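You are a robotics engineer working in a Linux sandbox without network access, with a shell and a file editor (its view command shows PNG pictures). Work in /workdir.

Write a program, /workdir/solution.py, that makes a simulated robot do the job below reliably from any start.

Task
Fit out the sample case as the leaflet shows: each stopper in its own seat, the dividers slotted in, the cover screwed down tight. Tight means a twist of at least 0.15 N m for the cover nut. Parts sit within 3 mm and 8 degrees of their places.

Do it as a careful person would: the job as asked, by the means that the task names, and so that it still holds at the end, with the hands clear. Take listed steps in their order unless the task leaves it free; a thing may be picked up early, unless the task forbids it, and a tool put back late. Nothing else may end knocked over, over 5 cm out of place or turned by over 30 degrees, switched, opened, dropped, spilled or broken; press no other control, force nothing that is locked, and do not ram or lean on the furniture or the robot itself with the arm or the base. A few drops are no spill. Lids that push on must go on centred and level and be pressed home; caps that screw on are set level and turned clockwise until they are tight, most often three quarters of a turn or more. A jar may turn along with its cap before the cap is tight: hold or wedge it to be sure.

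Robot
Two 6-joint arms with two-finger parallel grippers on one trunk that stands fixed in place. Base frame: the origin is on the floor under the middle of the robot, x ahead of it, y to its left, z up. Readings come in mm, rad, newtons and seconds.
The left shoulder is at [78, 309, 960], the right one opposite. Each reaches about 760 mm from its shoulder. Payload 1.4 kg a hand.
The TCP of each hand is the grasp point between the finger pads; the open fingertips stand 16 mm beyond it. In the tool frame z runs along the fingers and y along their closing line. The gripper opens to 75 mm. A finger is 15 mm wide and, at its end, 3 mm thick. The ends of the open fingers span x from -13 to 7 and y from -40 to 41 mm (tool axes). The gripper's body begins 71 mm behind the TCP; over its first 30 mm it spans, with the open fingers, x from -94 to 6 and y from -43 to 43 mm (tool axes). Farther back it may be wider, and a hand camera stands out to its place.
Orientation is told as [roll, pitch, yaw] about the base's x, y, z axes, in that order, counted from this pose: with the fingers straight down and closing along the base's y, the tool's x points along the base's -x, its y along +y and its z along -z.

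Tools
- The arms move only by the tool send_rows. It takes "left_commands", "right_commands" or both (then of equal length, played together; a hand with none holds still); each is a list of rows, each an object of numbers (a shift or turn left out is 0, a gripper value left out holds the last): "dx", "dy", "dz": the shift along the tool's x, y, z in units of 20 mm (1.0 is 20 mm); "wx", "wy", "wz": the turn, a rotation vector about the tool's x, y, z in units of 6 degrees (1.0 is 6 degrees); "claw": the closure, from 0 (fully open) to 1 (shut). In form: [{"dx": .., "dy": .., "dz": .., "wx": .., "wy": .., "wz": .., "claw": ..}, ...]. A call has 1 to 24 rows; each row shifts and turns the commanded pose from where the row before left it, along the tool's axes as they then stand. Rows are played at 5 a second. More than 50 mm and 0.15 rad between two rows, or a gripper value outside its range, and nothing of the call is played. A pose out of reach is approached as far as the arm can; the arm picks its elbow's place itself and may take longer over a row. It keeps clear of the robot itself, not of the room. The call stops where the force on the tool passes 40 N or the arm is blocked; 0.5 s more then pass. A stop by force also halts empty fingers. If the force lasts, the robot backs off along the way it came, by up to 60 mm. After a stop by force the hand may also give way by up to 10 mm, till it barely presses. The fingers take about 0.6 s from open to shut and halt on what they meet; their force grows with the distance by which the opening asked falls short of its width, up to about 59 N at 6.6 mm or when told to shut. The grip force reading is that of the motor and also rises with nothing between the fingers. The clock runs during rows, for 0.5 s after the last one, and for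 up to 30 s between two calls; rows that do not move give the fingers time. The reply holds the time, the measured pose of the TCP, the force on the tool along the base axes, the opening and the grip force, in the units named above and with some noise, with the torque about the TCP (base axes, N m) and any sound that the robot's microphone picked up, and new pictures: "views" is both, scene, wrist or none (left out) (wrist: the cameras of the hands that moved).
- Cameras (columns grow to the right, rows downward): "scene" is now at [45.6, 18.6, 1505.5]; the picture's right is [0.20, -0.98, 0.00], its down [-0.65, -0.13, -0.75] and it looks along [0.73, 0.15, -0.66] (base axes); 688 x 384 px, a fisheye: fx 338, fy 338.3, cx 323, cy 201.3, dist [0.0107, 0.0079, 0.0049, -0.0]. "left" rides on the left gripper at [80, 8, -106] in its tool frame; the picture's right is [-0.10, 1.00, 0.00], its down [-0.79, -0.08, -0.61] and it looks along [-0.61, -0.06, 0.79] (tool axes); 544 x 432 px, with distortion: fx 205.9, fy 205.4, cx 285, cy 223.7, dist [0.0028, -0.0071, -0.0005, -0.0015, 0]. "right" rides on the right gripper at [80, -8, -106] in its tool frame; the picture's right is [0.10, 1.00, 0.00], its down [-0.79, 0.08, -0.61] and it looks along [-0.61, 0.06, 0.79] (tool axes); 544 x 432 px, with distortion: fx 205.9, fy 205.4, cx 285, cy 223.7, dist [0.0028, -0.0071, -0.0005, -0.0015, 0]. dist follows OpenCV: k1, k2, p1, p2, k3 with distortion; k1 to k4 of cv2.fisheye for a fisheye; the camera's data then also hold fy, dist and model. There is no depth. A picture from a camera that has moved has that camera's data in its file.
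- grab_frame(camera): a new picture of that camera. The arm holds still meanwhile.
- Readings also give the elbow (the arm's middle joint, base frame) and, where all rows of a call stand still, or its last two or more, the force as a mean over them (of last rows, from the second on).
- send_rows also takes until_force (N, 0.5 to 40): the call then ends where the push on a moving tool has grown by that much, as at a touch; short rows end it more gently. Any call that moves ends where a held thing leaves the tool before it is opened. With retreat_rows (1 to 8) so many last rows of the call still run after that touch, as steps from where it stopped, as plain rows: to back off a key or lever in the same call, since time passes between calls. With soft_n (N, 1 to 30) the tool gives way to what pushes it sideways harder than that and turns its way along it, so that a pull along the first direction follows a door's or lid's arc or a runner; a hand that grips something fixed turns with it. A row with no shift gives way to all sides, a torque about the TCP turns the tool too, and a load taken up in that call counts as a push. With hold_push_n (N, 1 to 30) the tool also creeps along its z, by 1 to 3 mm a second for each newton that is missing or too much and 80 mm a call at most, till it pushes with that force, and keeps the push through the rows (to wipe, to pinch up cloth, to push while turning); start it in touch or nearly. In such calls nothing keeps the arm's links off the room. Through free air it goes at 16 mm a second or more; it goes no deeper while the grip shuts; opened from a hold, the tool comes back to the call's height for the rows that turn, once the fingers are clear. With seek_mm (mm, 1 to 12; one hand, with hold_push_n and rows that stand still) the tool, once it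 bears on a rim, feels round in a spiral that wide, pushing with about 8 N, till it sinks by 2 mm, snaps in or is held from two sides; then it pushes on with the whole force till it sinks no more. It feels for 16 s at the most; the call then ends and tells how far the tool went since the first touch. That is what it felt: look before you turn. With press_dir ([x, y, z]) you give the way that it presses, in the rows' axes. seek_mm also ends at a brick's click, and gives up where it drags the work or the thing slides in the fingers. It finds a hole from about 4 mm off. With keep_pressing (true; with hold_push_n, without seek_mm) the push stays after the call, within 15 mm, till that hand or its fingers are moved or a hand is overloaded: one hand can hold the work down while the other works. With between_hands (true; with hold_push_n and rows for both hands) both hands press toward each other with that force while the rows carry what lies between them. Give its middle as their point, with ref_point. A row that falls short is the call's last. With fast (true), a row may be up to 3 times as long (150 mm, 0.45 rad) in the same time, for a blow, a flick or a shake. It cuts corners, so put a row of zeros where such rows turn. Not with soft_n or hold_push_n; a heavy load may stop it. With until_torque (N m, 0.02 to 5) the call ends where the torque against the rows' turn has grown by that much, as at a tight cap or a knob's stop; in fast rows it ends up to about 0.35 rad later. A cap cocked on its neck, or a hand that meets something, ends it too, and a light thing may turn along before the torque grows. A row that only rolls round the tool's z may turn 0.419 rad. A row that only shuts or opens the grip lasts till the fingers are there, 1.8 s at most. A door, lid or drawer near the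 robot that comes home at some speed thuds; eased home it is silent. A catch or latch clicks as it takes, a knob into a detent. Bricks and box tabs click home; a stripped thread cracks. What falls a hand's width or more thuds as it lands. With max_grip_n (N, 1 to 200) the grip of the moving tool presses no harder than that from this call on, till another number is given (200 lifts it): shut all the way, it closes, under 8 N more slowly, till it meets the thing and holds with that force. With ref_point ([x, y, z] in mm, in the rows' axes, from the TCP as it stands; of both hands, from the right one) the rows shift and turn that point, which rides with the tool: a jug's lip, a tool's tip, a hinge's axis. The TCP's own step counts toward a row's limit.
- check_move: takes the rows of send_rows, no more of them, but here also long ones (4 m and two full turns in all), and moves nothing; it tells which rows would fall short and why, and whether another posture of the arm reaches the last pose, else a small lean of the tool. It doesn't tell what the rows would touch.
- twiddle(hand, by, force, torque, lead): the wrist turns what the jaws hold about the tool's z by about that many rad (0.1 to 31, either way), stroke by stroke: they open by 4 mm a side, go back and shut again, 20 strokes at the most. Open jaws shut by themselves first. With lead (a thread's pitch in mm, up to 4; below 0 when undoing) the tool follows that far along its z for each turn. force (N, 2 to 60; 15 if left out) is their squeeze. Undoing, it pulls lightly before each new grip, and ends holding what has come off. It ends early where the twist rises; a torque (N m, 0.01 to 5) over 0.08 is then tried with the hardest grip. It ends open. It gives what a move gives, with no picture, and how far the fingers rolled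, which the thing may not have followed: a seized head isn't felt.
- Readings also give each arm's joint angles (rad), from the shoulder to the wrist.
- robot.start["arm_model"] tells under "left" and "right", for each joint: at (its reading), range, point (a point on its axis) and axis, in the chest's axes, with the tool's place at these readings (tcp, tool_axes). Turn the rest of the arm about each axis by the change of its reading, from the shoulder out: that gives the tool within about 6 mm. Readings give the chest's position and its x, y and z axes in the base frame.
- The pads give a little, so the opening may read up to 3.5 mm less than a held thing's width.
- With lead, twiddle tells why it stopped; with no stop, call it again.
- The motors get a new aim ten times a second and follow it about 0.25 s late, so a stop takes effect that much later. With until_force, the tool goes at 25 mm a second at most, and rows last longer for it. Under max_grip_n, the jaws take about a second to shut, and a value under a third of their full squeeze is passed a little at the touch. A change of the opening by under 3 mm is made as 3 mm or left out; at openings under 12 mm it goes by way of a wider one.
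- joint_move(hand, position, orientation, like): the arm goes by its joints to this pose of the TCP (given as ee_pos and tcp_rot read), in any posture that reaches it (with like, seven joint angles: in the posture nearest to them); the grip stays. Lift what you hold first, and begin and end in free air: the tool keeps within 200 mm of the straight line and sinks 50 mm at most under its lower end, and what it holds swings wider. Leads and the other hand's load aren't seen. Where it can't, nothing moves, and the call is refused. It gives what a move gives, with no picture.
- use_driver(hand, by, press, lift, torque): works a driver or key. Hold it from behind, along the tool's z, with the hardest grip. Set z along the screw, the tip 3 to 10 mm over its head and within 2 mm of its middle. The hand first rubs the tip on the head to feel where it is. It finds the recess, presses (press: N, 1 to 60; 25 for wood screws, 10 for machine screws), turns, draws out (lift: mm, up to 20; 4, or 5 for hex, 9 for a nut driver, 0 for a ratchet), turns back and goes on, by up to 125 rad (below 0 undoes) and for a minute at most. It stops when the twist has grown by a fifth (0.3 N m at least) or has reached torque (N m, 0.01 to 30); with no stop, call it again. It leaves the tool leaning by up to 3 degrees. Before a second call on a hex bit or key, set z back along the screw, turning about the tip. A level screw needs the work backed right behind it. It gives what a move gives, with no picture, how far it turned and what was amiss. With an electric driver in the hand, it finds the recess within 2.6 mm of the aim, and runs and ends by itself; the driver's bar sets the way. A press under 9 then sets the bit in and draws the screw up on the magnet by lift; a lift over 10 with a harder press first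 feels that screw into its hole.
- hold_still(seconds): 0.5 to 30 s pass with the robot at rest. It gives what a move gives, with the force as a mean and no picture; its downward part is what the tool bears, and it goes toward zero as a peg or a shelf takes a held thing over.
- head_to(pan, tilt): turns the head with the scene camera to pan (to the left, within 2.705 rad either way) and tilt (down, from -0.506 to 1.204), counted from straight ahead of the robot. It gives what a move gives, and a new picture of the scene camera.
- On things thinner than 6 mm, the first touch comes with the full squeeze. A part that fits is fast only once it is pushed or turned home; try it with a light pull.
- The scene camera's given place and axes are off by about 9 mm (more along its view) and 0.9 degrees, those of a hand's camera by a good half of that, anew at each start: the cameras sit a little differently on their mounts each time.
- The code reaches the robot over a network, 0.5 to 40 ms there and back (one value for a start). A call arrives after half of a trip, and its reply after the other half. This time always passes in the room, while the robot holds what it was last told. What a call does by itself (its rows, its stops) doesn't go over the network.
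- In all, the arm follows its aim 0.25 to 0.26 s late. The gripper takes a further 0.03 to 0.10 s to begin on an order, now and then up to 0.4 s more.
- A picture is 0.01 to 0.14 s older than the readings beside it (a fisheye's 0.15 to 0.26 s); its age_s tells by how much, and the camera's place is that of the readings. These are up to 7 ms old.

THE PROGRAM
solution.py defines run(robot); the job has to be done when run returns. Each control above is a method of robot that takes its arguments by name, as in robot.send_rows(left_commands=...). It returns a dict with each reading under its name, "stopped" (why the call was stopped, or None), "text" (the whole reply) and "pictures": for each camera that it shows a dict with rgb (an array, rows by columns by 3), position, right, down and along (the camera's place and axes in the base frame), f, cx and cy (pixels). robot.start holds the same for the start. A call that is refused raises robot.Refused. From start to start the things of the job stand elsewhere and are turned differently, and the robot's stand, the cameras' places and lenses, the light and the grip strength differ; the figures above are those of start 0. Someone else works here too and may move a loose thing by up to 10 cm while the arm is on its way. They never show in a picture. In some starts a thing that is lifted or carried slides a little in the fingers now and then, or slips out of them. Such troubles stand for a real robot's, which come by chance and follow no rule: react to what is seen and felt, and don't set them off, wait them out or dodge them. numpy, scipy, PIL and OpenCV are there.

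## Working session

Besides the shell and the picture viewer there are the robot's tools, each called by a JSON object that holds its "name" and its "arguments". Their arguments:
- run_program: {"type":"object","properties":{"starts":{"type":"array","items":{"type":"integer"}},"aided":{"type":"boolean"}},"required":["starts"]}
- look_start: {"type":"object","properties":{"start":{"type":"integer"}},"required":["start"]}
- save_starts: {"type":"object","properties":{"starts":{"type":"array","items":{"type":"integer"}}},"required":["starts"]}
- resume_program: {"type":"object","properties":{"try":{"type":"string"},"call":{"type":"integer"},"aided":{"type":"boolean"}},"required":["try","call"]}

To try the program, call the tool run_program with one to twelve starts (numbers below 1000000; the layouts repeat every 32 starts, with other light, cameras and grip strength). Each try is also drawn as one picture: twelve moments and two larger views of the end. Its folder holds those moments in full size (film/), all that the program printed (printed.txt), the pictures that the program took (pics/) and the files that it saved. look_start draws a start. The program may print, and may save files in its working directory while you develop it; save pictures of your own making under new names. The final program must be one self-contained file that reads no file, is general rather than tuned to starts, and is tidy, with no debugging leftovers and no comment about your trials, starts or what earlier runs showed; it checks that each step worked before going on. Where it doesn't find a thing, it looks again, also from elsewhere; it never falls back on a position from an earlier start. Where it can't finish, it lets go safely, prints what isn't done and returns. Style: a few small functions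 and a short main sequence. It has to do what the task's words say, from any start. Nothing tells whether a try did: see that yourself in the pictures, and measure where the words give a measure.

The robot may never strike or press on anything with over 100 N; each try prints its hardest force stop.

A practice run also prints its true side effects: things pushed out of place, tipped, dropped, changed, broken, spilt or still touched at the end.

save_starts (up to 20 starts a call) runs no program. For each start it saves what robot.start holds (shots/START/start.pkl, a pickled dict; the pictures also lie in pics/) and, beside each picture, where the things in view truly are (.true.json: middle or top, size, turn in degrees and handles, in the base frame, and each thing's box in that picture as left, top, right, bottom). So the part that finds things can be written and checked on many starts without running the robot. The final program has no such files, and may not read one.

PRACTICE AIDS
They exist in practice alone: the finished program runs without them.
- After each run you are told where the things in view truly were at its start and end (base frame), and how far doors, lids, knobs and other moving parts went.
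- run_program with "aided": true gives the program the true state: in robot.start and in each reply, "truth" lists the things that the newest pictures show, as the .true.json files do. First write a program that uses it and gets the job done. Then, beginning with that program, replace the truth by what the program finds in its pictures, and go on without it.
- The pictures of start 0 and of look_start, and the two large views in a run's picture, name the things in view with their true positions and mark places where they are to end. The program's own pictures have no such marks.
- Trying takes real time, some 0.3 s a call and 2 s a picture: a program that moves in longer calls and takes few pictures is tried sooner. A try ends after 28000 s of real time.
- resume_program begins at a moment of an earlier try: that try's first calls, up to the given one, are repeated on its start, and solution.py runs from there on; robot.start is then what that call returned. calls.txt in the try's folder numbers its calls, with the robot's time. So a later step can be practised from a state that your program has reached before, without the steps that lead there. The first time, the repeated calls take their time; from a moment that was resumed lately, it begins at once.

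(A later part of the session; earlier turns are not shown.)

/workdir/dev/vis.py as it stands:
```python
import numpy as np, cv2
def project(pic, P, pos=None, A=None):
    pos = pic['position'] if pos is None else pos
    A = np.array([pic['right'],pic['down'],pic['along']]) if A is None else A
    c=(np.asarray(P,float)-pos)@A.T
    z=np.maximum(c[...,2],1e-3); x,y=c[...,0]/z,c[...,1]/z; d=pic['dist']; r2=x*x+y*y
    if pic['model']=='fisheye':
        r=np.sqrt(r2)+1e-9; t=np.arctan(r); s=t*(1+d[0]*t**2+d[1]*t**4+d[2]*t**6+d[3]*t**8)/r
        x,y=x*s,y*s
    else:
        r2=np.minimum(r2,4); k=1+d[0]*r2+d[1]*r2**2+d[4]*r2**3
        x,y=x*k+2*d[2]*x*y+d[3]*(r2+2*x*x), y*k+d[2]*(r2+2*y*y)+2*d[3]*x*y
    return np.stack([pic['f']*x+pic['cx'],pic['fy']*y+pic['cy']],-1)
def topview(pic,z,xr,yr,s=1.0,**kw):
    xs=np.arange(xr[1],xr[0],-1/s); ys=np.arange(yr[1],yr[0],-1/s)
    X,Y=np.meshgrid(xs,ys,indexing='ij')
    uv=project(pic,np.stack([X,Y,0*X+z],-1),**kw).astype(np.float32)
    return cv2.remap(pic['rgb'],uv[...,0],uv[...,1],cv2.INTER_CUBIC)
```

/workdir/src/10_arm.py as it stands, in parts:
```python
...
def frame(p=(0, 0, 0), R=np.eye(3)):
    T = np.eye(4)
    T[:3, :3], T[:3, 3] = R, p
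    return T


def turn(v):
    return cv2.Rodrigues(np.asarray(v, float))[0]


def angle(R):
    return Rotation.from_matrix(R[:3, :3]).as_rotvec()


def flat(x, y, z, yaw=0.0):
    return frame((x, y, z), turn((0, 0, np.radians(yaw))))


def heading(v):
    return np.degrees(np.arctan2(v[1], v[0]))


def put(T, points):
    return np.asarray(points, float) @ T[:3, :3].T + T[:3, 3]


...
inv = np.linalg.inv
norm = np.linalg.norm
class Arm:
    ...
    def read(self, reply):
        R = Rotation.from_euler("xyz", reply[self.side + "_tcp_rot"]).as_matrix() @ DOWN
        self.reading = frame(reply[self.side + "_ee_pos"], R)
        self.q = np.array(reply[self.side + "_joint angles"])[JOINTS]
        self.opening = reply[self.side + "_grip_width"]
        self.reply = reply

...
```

View /workdir/tmp/a.png

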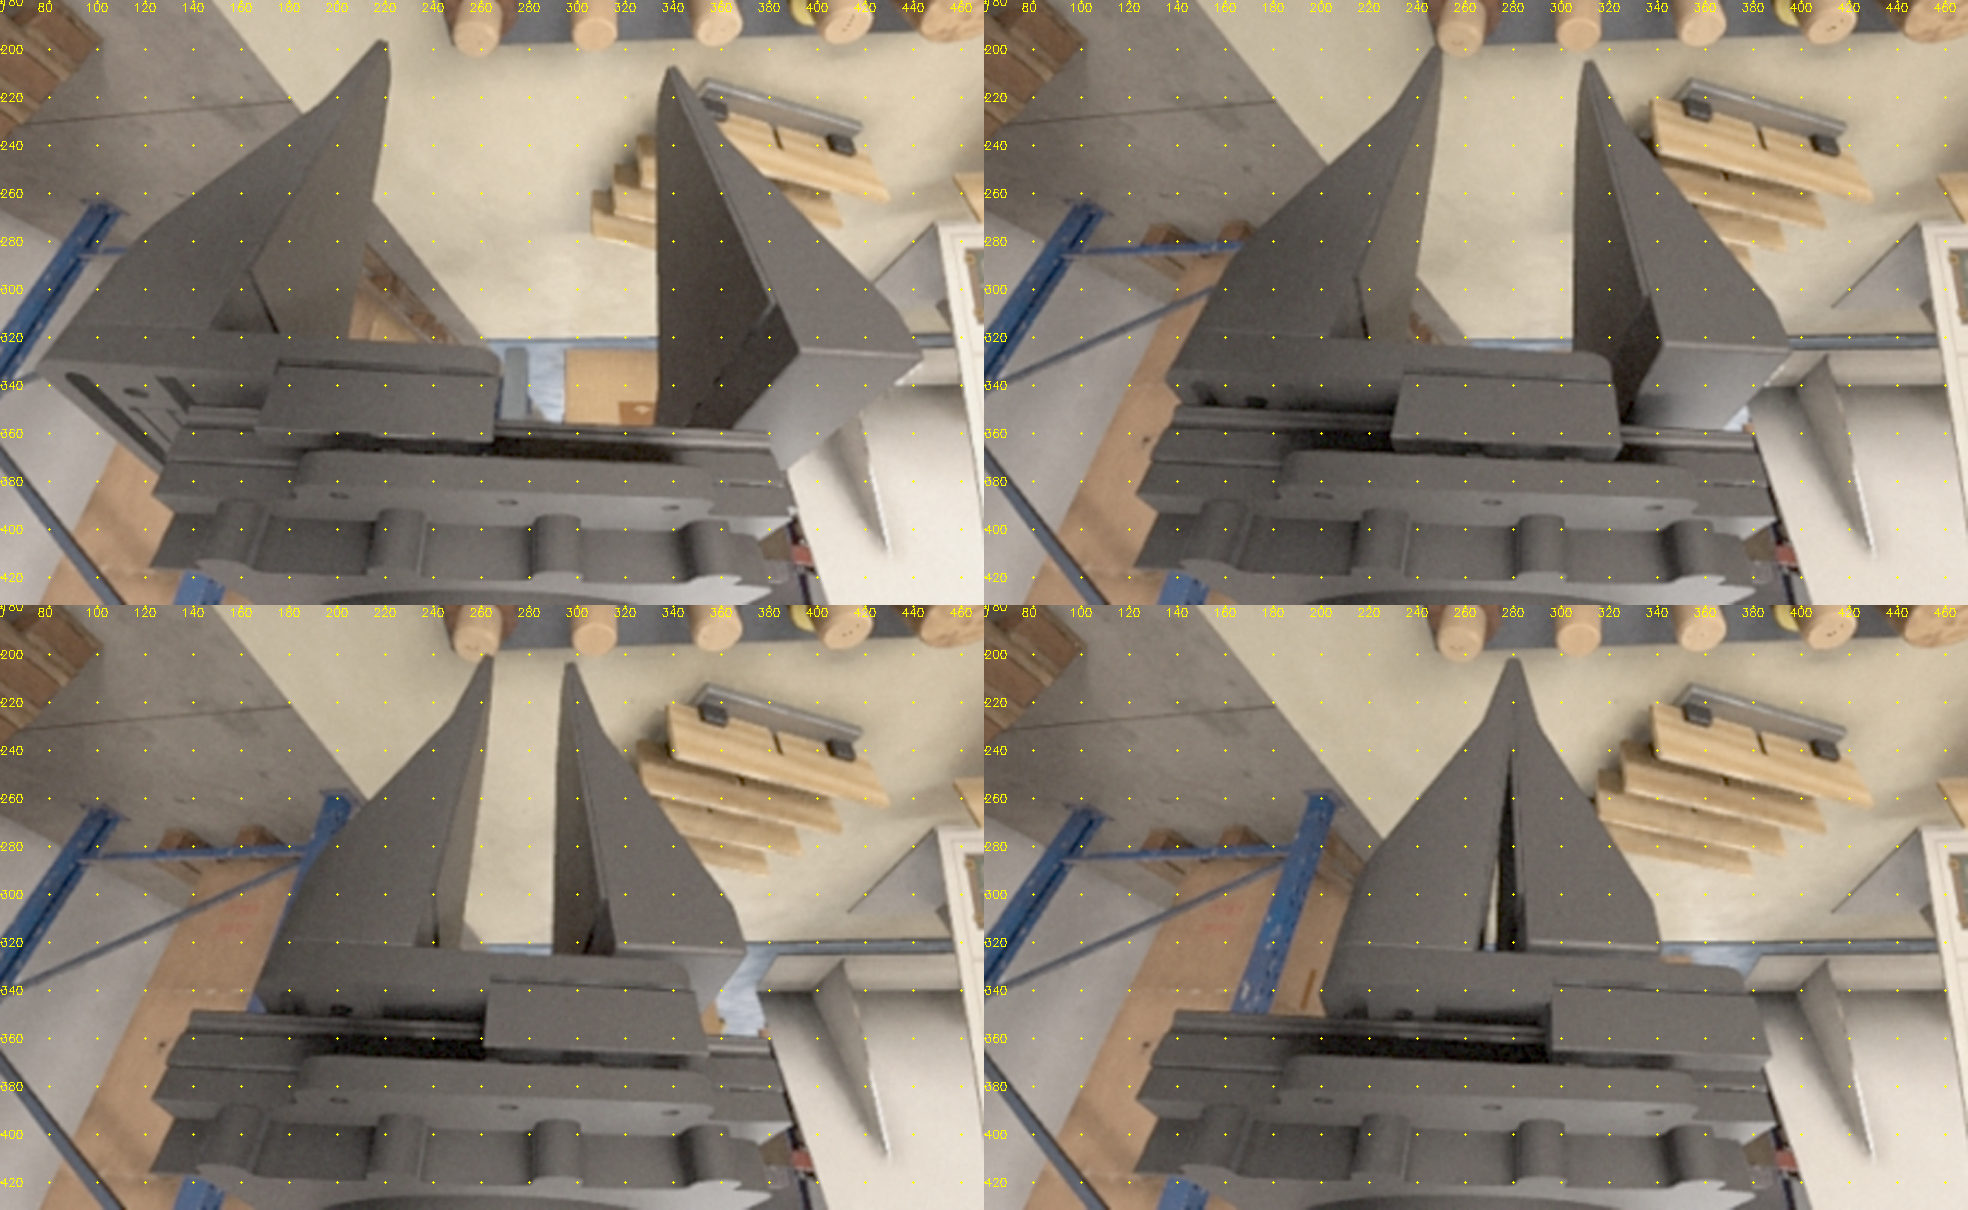

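```bash
cd /workdir && cat > tmp/tri.py <<'EOF'
import sys; sys.path.insert(0,'dev')
from vis import *; import pickle
from scipy.optimize import least_squares
np.set_printoptions(suppress=True,precision=1)
S=pickle.load(open('runs/010_start0/shots.pkl','rb'))
s=[s for s in S if s['tag']=='claw'][0]; T=s['T']; pic=s['pic']
print(np.linalg.inv(T)@np.r_[pic['position'],1], np.array([pic['right'],pic['down'],pic['along']])@T[:3,:3]*1000)
W=[75,38.1,18.9,0]
pts={'tip+':(1,[(339.5,207.5),(312,205),(297,203.5),(281.5,202)]),'innerbase+':(1,[(393,325),(342,323),(316,322),(287,321)]),'outerbase+':(1,[(444,328),(395,325),(370,324),(342,323)]),
'knee+':(1,[(434,312),(388,306),(365,305),(339,303)]),'conc+':(1,[(355,234),(325,232),(310,231),(291,231)]),'step+':(1,[(380,305),(335,303),None,None]),'farin+':(1,[(333.5,222),(307,220),(292.5,219),None]),
'tip-':(-1,[(218.5,196.5),(248,199),(262.5,200.5),(278.5,202)]),'conc-':(-1,[(197,220),(232,224),(249,226),(268,229)]),'knee-':(-1,[(115,281),(164,286),(187,288),(214,289)]),'ob-':(-1,[(75,329),(136,336),(168,338),(202,335)]),'step-':(-1,[(163,291),(214,296),None,None]),
'slider':(-1,[(265,335),(321,338),(349,340),(377,341)])}
for n,(sg,uv) in pts.items():
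    def f(p): return np.concatenate([project(pic,(T@np.r_[p+[0,sg*w/2,0],1])[:3])-u for w,u in zip(W,uv) if u])
    r=least_squares(f,np.array([0,0,-20.])); print(n,r.x,np.abs(r.fun).max().round(1))
EOF
python3 tmp/tri.py
```

```text
[  78.4   -7.4 -104.7    1. ] [[  98.4  995.1    0.2]
 [-787.5   78.  -611.3]
 [-608.3   60.   791.4]]
tip+ [ 9.5 -2.6  6.8] 0.4
innerbase+ [  9.6   0.3 -69.4] 1.0
outerbase+ [  9.7  19.5 -69.3] 1.0
knee+ [  9.7  19.9 -62.3] 2.8
conc+ [  3.6   4.2 -12.8] 1.5
step+ [  6.1   0.6 -59.5] 0.2
farin+ [-2.7 -3.7  6.7] 0.2
tip- [ 9.  -5.   7.9] 0.7
conc- [  8.1 -10.  -17.5] 1.9
knee- [  5.2 -29.  -55.6] 1.7
ob- [  9.  -26.9 -75.7] 2.2
step- [  8.1  -8.  -60.2] 1.1
slider [  8.5  30.5 -74.2] 0.8
```

```bash
cd /workdir && cat > src/20_vision.py <<'EOF'


# ---------------------------------------------------------------- seeing
# Things are unions of convex bodies. Their outlines are fitted to the colour edges of a picture.

COLOURS = dict(table=(196, 180, 142), wood=(105, 58, 38), felt=(28, 56, 38), slot=(35, 18, 12), brass=(170, 120, 35),
               board=(56, 55, 60), cork=(190, 135, 85), pale=(200, 160, 110), brown=(135, 80, 45),
               black=(26, 24, 24), ply=(195, 148, 88), steel=(105, 98, 92), hand=(62, 60, 60), other=(90, 80, 70))
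NAMES = list(COLOURS)


def tone(rgb):
    """Brightness and two hues, in which shading counts for little."""
    return np.log(np.asarray(rgb, np.float32) + 10) @ np.float32([[0.12, 0.8, 0.3], [0.12, -0.8, 0.3], [0.12, 0, -0.6]])


TONES = tone([COLOURS[name] for name in NAMES])


class Body:
    def __init__(self, points, colour, trust=1.0):
        hull = ConvexHull(points)
        self.corners, self.colour, self.trust = hull.points[hull.vertices], NAMES.index(colour), trust
        self.middle = (self.corners.min(0) + self.corners.max(0)) / 2
        self.radius = norm(self.corners - self.middle, axis=1).max()
        self.planes = np.unique(hull.equations.round(6), axis=0)
        pairs = [(i, j, np.delete(hull.simplices[i], k)) for i, row in enumerate(hull.neighbors)
                 for k, j in enumerate(row) if i < j and hull.equations[i, :3] @ hull.equations[j, :3] < 0.99999]
        self.faces = hull.equations[[(i, j) for i, j, _ in pairs]]
        self.edges = hull.points[[ends for _, _, ends in pairs]]

    def outline(self, eye):
        facing = self.faces[..., :3] @ eye + self.faces[..., 3] > 0
        return self.edges[facing[:, 0] != facing[:, 1]]

    def hit(self, eye, rays):
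        """How far each ray goes before it meets the body."""
        far = np.full(len(rays), np.inf)
        to = self.middle - eye
        near = np.flatnonzero(to @ to - (rays @ to) ** 2 < self.radius ** 2)
        slope = rays[near] @ self.planes[:, :3].T + 1e-12
        cross = -(self.planes[:, :3] @ eye + self.planes[:, 3]) / slope
        enter, leave = np.where(slope < 0, cross, 0).max(1), np.where(slope > 0, cross, np.inf).min(1)
        far[near] = np.where(enter < leave, enter, np.inf)
        return far


class Thing:
    def __init__(self, name, bodies, pose=np.eye(4)):
        self.name, self.bodies, self.pose = name, bodies, pose
        self.seen, self.match, self.spread = 0.0, 0.0, np.eye(6)

    place = property(lambda self: self.pose[:3, 3])
    yaw = property(lambda self: heading(self.pose[:3, 0]))


class View:
    """A picture, and the pose of its camera."""

    def __init__(self, picture, pose=None):
        self.data, self.rgb = picture, picture["rgb"].astype(np.float32)
        axes = np.transpose([picture[k] for k in ("right", "down", "along")])
        self.pose = frame(picture["position"], turn(angle(axes))) if pose is None else pose
        self.tones = cv2.GaussianBlur(tone(self.rgb), (0, 0), 0.7)

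    def pixels(self, points):
        c, (k1, k2, k3, k4, *_) = put(inv(self.pose), points), self.data["dist"]
        x, y = np.moveaxis(c[..., :2] / np.maximum(c[..., 2:], 1.0), -1, 0)
        r2 = np.clip(x * x + y * y, 1e-12, 5)
        if self.data["model"] == "fisheye":
            t = np.arctan(np.sqrt(r2))
            k = t * (1 + k1 * t ** 2 + k2 * t ** 4 + k3 * t ** 6 + k4 * t ** 8) / np.sqrt(r2)
            x, y = x * k, y * k
        else:
            k = 1 + k1 * r2 + k2 * r2 ** 2
            x, y = x * k + 2 * k3 * x * y + k4 * (r2 + 2 * x * x), y * k + k3 * (r2 + 2 * y * y) + 2 * k4 * x * y
        return np.stack([self.data["f"] * x + self.data["cx"], self.data["fy"] * y + self.data["cy"]], -1)

    def sample(self, image, uv):
        uv = uv.astype(np.float32)
        return cv2.remap(image, uv[..., 0], uv[..., 1], cv2.INTER_CUBIC, borderMode=cv2.BORDER_REPLICATE)

    def cast(self, things, points):
        """For the ray to each point: the number of the first body met, and its distance."""
        rays = points - self.pose[:3, 3]
        rays /= norm(rays, axis=1)[:, None]
        far = np.array([body.hit(put(inv(t.pose), self.pose[:3, 3]), rays @ t.pose[:3, :3])
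                        for t in things for body in t.bodies])
        return np.where(np.isfinite(far.min(0)), far.argmin(0), -1), far.min(0)

    def outlines(self, things, wanted, gap=3.0):
        """Points on the visible outlines of the wanted things, with what is expected at either side."""
        eye, f, found = self.pose[:3, 3], self.data["f"], []
        bodies = [(t, body) for t in things for body in t.bodies]
        for number, (thing, body) in enumerate(bodies):
            if thing in wanted and body.trust:
                ends = put(thing.pose, body.outline(put(inv(thing.pose), eye)))
                rays = (ends - eye) / norm(ends - eye, axis=2)[..., None]
                length = np.r_[0, np.cumsum(norm(rays[:, 1] - rays[:, 0], axis=1))] * f
                at = np.arange(gap / 2, length[-1], gap)
                edge = np.searchsorted(length, at) - 1
                share = ((at - length[edge]) / np.diff(length)[edge])[:, None]
                points = ends[edge, 0] * (1 - share) + ends[edge, 1] * share
                out = np.cross(points - eye, ends[edge, 1] - ends[edge, 0])
                out *= (np.sign(out @ (eye - put(thing.pose, body.middle))) / norm(out, axis=1))[:, None]
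                found.append(np.c_[points, out, np.full(len(at), number)])
        found = np.vstack(found)
        uv, size = self.pixels(found[:, :3]), np.array(self.rgb.shape[1::-1])
        found = found[np.all((uv > 4) & (uv < size - 5), 1) & (put(inv(self.pose), found[:, :3])[:, 2] > 20)]
        points, out, number = found[:, :3], found[:, 3:6], found[:, 6].astype(int)
        far = norm(points - eye, axis=1)
        nudge = out * (far / f)[:, None]
        first, depth = self.cast(things, np.vstack([points + k * nudge for k in (-0.2, -1.2, 0.4, 1.8)]))
        first, depth = first.reshape(4, -1), depth.reshape(4, -1)
        colours = np.array([body.colour for _, body in bodies] + [NAMES.index("other")])[first]
        good = (first[0] == number) & (colours[1] == colours[0]) & (colours[2] == colours[3]) \
            & (colours[2] != colours[0]) & (depth[2:].min(0) > far - 0.04 * far)
        owners = np.array([wanted.index(t) if t in wanted else -1 for t, _ in bodies])
        trust = np.array([body.trust for _, body in bodies])
        return points[good], out[good], owners[number[good]], trust[number[good]], colours[0, good], colours[2, good]

    def edges(self, points, out, inside, outside, reach):
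        """How like the expected edge the picture is, at each whole pixel across the outline."""
        uv = self.pixels(points)
        along = self.pixels(points + np.cross(out, points - self.pose[:3, 3]) * 0.002) - uv
        normal = along[:, ::-1] * [1, -1] / norm(along, axis=1)[:, None]
        normal *= np.sign(((self.pixels(points + 0.3 * out) - uv) * normal).sum(1))[:, None]
        line = uv[:, None] + normal[:, None] * np.arange(-reach - 1, reach + 2)[:, None]
        tones = self.sample(self.tones, line)
        change, wanted = tones[:, 2:] - tones[:, :-2], TONES[outside] - TONES[inside]
        size = norm(wanted, axis=1)[:, None]
        rise = np.maximum(np.einsum("nlc,nc->nl", change, wanted / size), 0)
        rise *= rise / (norm(change, axis=2) + 1e-3)
        peak = rise / (np.maximum(rise, np.maximum(np.roll(rise, 1, 1), np.roll(rise, -1, 1))) + 1e-6)
        return uv, normal, np.tanh((rise / (0.3 * size + 0.02)) ** 2) * peak ** 3

    def sharpen(self, uv, normal, offset):
        """The edge near each offset, to a fraction of a pixel."""
        steps = np.arange(-2.5, 2.6, 0.5)
        rgb = self.sample(self.rgb, uv[:, None] + normal[:, None] * (offset[:, None] + steps)[..., None])
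        slope = np.einsum("nlc,nc->nl", rgb[:, 2:] - rgb[:, :-2], rgb[:, -2] - rgb[:, 1])
        weight = np.maximum(slope - 0.5 * slope.max(1)[:, None], 0) + 1e-6
        return offset + weight @ steps[1:-1] / weight.sum(1)


def twist(v):
    return frame(v[:3], turn(v[3:]))


def spread(mm, degrees):
    return np.r_[np.broadcast_to(mm, 3), np.radians(np.broadcast_to(degrees, 3))]


def on_table(mm, degrees):
    return spread((mm, mm, 0), (0, 0, degrees))


def fit(view, things, loose, wanted=None, sway=None):
    """Moves the loose things ({thing: spread}) and, with sway (pivot, spread, things that ride along),
    the camera, until the outlines of the wanted things lie on the picture's edges."""
    wanted = list(wanted or loose)
    pivot, swing, riders = sway or (np.eye(4), np.zeros(6), [])
    scale = np.concatenate([swing] + list(loose.values()))
    free = np.flatnonzero(scale)
    camera, starts = view.pose, {t: t.pose for t in list(loose) + riders}

    def apply(x):
        v = np.zeros(len(scale))
        v[free] = x * scale[free]
        shift = pivot @ twist(v[:6]) @ inv(pivot)
        view.pose = shift @ camera
        for thing, start in starts.items():
            thing.pose = shift @ start if thing in riders else start
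        for thing, own in zip(loose, v[6:].reshape(-1, 6)):
            thing.pose = thing.pose @ twist(own)

    def slopes(points, out, owner, uv, normal):
        pull = out * (((view.pixels(points + 0.1 * out) - uv) * normal).sum(1) / 0.1)[:, None]
        movers = [(pivot, -1.0 * np.array([t not in riders for t in wanted]))]
        movers += [(thing.pose, np.array([t is thing for t in wanted])) for thing in loose]
        parts = [np.c_[pull @ T[:3, :3], np.cross(points - T[:3, 3], pull) @ T[:3, :3]] * follows[owner, None]
                 for T, follows in movers]
        return (np.hstack(parts) * scale)[:, free]

    x, rng = np.zeros(len(free)), np.random.default_rng(0)
    for stage in range(4):
        points, out, owner, trust, inside, outside = view.outlines(things, wanted, 3.0 if stage else 4.0)
        if len(points) < 6:
            apply(0 * x)
            for thing in wanted:
                thing.seen = thing.match = 0.0
            return
        uv, normal, _ = view.edges(points, out, inside, outside, 0)
        J = slopes(points, out, owner, uv, normal)
        doubt = max(np.percentile(norm(J, axis=1), 80) / (1, 3.5, 99, 99)[stage], 1.0)
        reach = int(min(2.5 * doubt + 3, 60))
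        score = view.edges(points, out, inside, outside, reach)[2]
        if stage < 2:
            x = x + search(score * trust[:, None], J, x, doubt, 1 / (1, 3.5)[stage], rng)
        else:
            close = score * np.exp(-(np.arange(-reach, reach + 1) / 2.5) ** 2)
            offset, weight = view.sharpen(uv, normal, close.argmax(1) - reach), close.max(1) * trust
            step = np.zeros(len(x))
            for width in (2.0, 1.2, 0.8, 0.6, 0.6):
                w = weight / (1 + ((offset - J @ step) / width) ** 2) ** 2
                info = (J.T * w) @ J + np.eye(len(x))
                step = np.linalg.solve(info, (J.T * w) @ offset - x)
            x = x + step
        apply(x)
    hits = (close.max(1) > 0.25) & (np.abs(offset - J @ step) < 1.2)
    for k, thing in enumerate(wanted):
        thing.seen = trust[owner == k].sum()
        thing.match = (trust * hits)[owner == k].sum() / (thing.seen + 3)


def search(score, J, x, doubt, width, rng):
    """The step that puts most outline points on edges: tries many, then narrows down around the best."""
    reach, rows = score.shape[1] // 2, np.arange(len(score))
    best = np.zeros((1, len(x)))
    for blur in np.geomspace(max(doubt / 3, 0.8), 0.8, 6):
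        soft = np.tanh(gaussian_filter1d(score, blur, axis=1, mode="constant") * blur * 2)
        soft[:, [0, -1]] = 0
        if len(best) == 1:
            tries = rng.normal(size=(1500, len(x))) * 1.2 * width
        else:
            shape = np.linalg.cholesky(inv(J.T @ J / len(J) / blur ** 2 * len(x) / 2 + np.eye(len(x)) * 4 / width ** 2))
            tries = np.repeat(best, 50, 0) + rng.normal(size=(50 * len(best), len(x))) @ shape.T
        tries = np.vstack([best, tries])
        at = np.clip(np.rint(tries @ J.T).astype(int) + reach, 0, 2 * reach)
        worth = soft[rows, at].sum(1) - (0.5 + 0.002 * len(rows)) * ((x + tries) ** 2).sum(1)
        best = tries[np.argsort(-worth)[:12]]
    return best[0]
EOF
cat > src/30_models.py <<'EOF'


# ---------------------------------------------------------------- what the things look like

def block(xs, ys, zs, colour, bevel=0.0, trust=1.0):
    corners = np.array([(x, y, z) for x in xs for y in ys for z in zs], float)
    inward = -np.sign(corners - corners.mean(0)) * bevel
    return Body(np.vstack([corners + inward * keep for keep in 1 - np.eye(3)]), colour, trust)


def lathe(profile, colour, pose=np.eye(4), trust=1.0, sides=24):
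    """A body of revolution about z, from (radius, height) pairs."""
    around = np.arange(sides) * 2 * np.pi / sides
    return Body(put(pose, [(r * np.cos(a), r * np.sin(a), z) for r, z in profile for a in around]), colour, trust)


G = dict(top=47.0, floor=10.0, inx=68.0, iny=148.0, outx=78.0, outy=166.0, bevel=1.0, sx=60.0, sy=158.0)


def case_bodies(G=G):
    top, floor, inx, iny, ox, oy = (G[k] for k in ("top", "floor", "inx", "iny", "outx", "outy"))
    bodies = [block((-ox, ox), (-oy, oy), (0, floor - 0.1), "wood", trust=0.3), block((-inx, inx), (-iny, iny), (1, floor), "felt", trust=0)]
    for s in (-1, 1):
        bodies += [block((s * inx, s * ox), (-oy, oy), (floor - G["bevel"], top), "wood", G["bevel"]),
                   block((-ox, ox), (s * iny, s * oy), (floor - G["bevel"], top), "wood", G["bevel"])]
        bodies += [lathe([(3, top), (3, 59), (2, 60)], "brass", flat(s * G["sx"], t * G["sy"], 0), 0.5, 12) for t in (-1, 1)]
    return bodies


def finger_bodies(side):
    """One finger with its gripping face on y = 0, then the block that it slides on."""
    def piece(*rows):
        return Body([(x, side * y, z) for z, xs, ys in rows for x in xs for y in ys], "hand")
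    return [piece((16, (6, -5), (0, 2.2)), (-8, (6.8, -12), (0.3, 6.3))),
            piece((-8, (6.8, -12), (0.3, 6.3)), (-50, (6.8, -40), (3, 24.5)), (-61, (6.8, -48), (4, 23.5)))]


def palm_bodies():
    return [block((-94, 9), (-62, 62), (-120, -59), "hand", trust=0)]
EOF
cat > dev/dv.py <<'EOF'
import glob,pickle,sys,time
import numpy as np
np.set_printoptions(suppress=True,precision=2,linewidth=200)
for f in ('10_arm','20_vision','30_models'): exec(compile(open(f'/workdir/src/{f}.py').read(),f,'exec'))
def draw(view,things,wanted,k=2,box=None,gamma=0.8,flip=True):
    im=cv2.resize((255*(view.rgb[:,:,::-1]/255)**gamma).astype(np.uint8),None,fx=k,fy=k,interpolation=cv2.INTER_CUBIC)
    P=view.outlines(things,wanted,3.0)[0]
    for u in view.pixels(P): cv2.circle(im,tuple(np.int32((u+.5)*k*16-8)),int(14),(255,255,0),-1,cv2.LINE_AA,4)
    if box: im=im[int(box[1]*k):int(box[3]*k),int(box[0]*k):int(box[2]*k)]
    return im[::-1,::-1].copy() if flip else im
def sheet(ims,cols,out='/workdir/tmp/a.png'):
    H=max(i.shape[0] for i in ims);W=max(i.shape[1] for i in ims)
    ims=[cv2.copyMakeBorder(i,0,H-i.shape[0],0,W-i.shape[1],0) for i in ims]
    while len(ims)%cols: ims.append(ims[0]*0)
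    cv2.imwrite(out,np.vstack([np.hstack(ims[i:i+cols]) for i in range(0,len(ims),cols)]))
EOF
cat > tmp/t1.py <<'EOF'
exec(open('dev/dv.py').read())
ims=[];M={}
for run in ('010_start0','010_start4'):
  S=pickle.load(open(f'runs/{run}/shots.pkl','rb'))
  for side in ('right','left'):
    table=Thing('table',[block((370,1000),(-590,590),(700,740),'table',trust=0)])
    rel=[]
    for s in [s for s in S if s['tag']=='claw' and s['side']==side]:
        v=View(s['pic']); T=s['T']
        b=[]
        hand=Thing('hand',palm_bodies(),T)
        for sg in (-1,1):
            for x in finger_bodies(sg): hand.bodies.append(Body(x.corners+[0,sg*s['w']/2,0],'hand'))
        t0=time.time()
        fit(v,[table,hand],{hand:spread(5,0.5)})
        d=inv(T)@hand.pose
        print(run,side,s['w'],(inv(T)@v.pose)[:3,3],d[:3,3],np.degrees(angle(d)),round(hand.seen),round(hand.match,2),round(time.time()-t0,2))
        if s['w']>70 or 15<s['w']<20: ims.append(draw(v,[table,hand],[hand],1.6,(60,170,490,350)))
sheet(ims,2)
EOF
python3 tmp/t1.py
```

```text
010_start0 right 75.0 [  78.37   -7.4  -104.74] [-1.25 -4.97 -0.45] [ 0.55  0.17 -0.34] 137 0.45 0.02
010_start0 right 56.1 [  78.5    -7.19 -104.57] [-4.07 -3.68  5.97] [ 0.05  0.22 -0.01] 128 0.51 0.02
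010_start0 right 38.1 [  78.5    -7.19 -104.57] [-3.19 -3.83  1.94] [ 0.11  0.19 -0.01] 135 0.48 0.02
010_start0 right 18.9 [  78.5    -7.19 -104.57] [-2.28 -3.6  -0.52] [ 0.12  0.21 -0.16] 141 0.6 0.02
010_start0 right 0.0 [  78.5    -7.19 -104.57] [-0.81 -3.63 -6.96] [ 0.09  0.34 -0.08] 113 0.66 0.02
010_start0 left 75.0 [  79.95    7.86 -106.02] [ 0.07 -4.76  9.6 ] [-0.    0.17  0.01] 122 0.47 0.02
010_start0 left 56.1 [  79.85    7.84 -106.01] [ 3.53 -4.9  -0.8 ] [ 0.51  0.39 -0.26] 135 0.51 0.02
010_start0 left 38.1 [  79.88    7.74 -106.01] [ 3.51 -4.75 -1.18] [ 0.32  0.36 -0.1 ] 139 0.56 0.02
010_start0 left 18.9 [  79.84    8.03 -106.  ] [ 3.35 -4.51 -1.14] [ 0.13  0.35 -0.17] 138 0.64 0.02
010_start0 left 0.0 [  79.96    7.96 -106.03] [ 3.09 -4.6  -3.85] [-0.03  0.3  -0.05] 75 0.86 0.02
010_start4 right 75.0 [  78.49   -7.15 -104.27] [-9.2   1.24  0.21] [ 0.09  0.35 -0.06] 134 0.45 0.02
010_start4 right 56.0 [  78.47   -7.14 -104.37] [-10.23   1.95   2.53] [-0.3   0.32  0.15] 130 0.55 0.02
010_start4 right 38.0 [  78.47   -7.14 -104.37] [-9.65  2.15  2.57] [ 0.05  0.23 -0.04] 127 0.59 0.02
010_start4 right 19.0 [  78.47   -7.14 -104.37] [-9.62  1.9   1.42] [-0.22  0.25 -0.09] 136 0.72 0.02
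010_start4 right 0.0 [  78.47   -7.14 -104.37] [-9.67  1.82 -1.01] [-0.18  0.44  0.13] 95 0.7 0.02
010_start4 left 75.0 [  80.11    7.85 -106.17] [ 0.9  -3.56  2.46] [ 0.05  0.3  -0.02] 129 0.55 0.02
010_start4 left 56.0 [  80.16    7.75 -106.08] [ 1.47 -3.5   0.95] [-0.01  0.33  0.  ] 132 0.59 0.02
010_start4 left 38.0 [  80.25    7.78 -106.1 ] [ 1.73 -3.41  0.46] [0.01 0.25 0.  ] 131 0.62 0.02
010_start4 left 19.0 [  80.25    7.78 -106.1 ] [ 2.26 -3.38 -0.4 ] [0.07 0.26 0.04] 133 0.76 0.02
010_start4 left 0.0 [  80.25    7.78 -106.1 ] [ 1.05 -3.48 -0.76] [ 0.07  0.38 -0.05] 83 0.77 0.02
```

View /workdir/tmp/a.png

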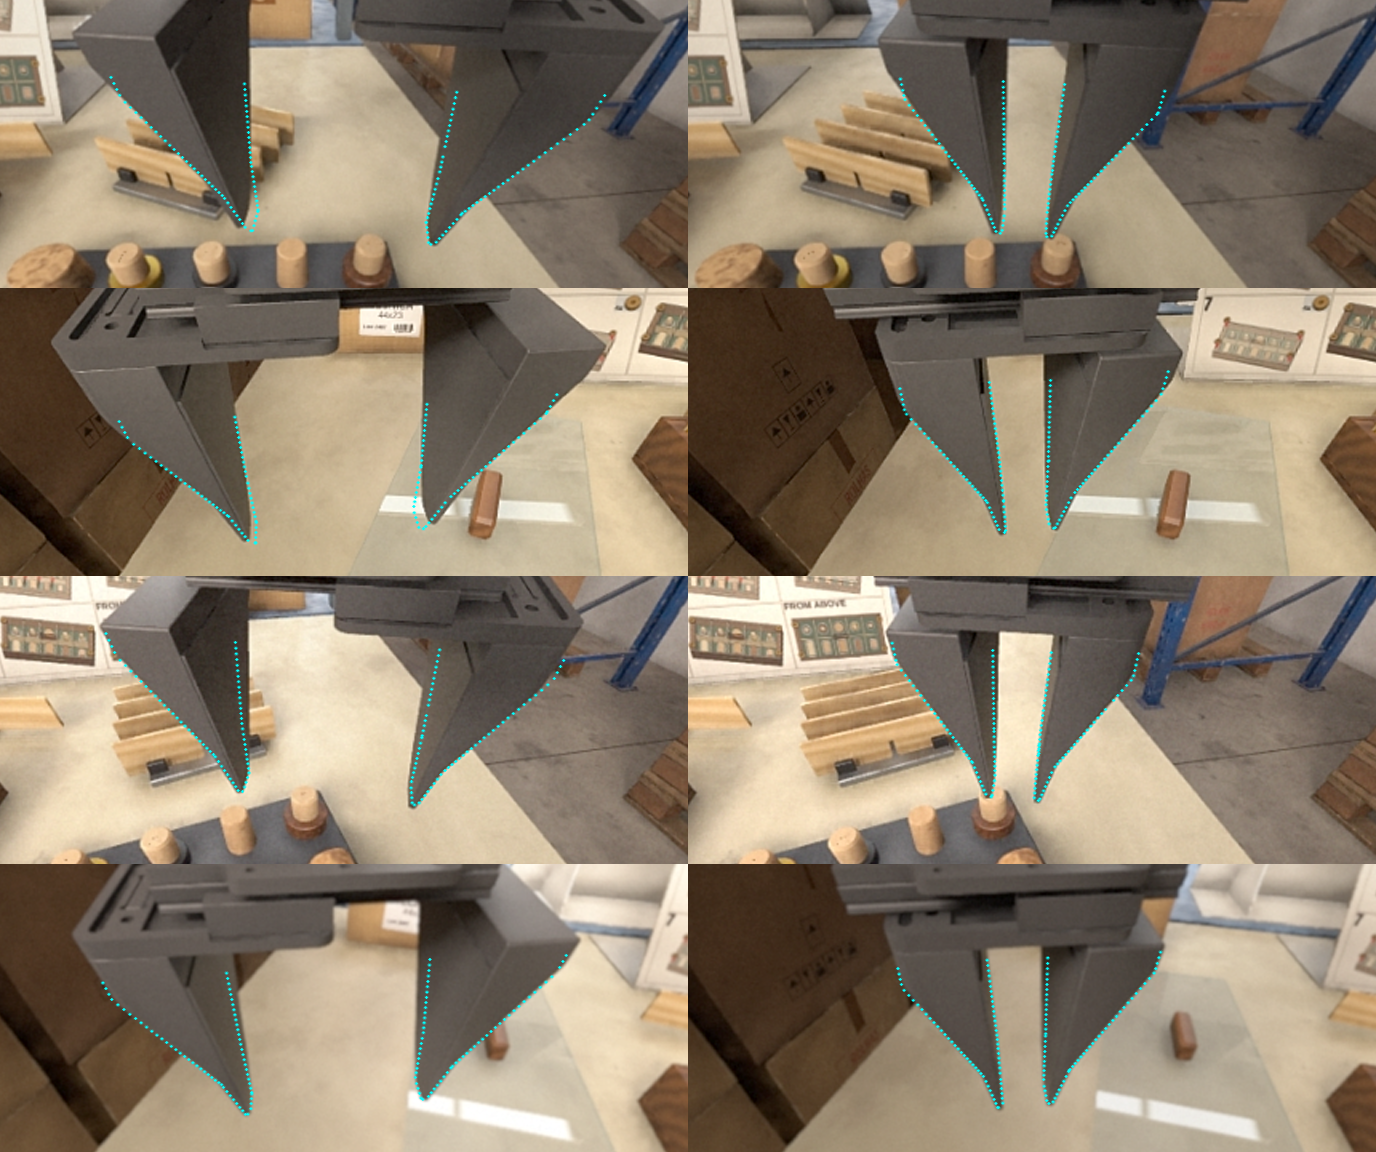

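```bash
cd /workdir; ls; ls src dev tmp runs
```

```text
dev
pics
runs
shots
solution.py
src
start0
tmp
dev:
base.py
dv.py
e1.py
e2.py
e3.py
e4.py
e5.py
e6.py
e7.py
kin.py
mont.py
vis.py
zoom.py

runs:
002_start1
004_start0
005_start0
006_start0
007_start0
007_start5
008_start0
009_start0
010_start0
010_start4

src:
10_arm.py
20_vision.py
30_models.py

tmp:
a.png
an.py
an2.py
b.png
chk.py
ov.py
reach.py
t1.py
tri.py
tv.py
```

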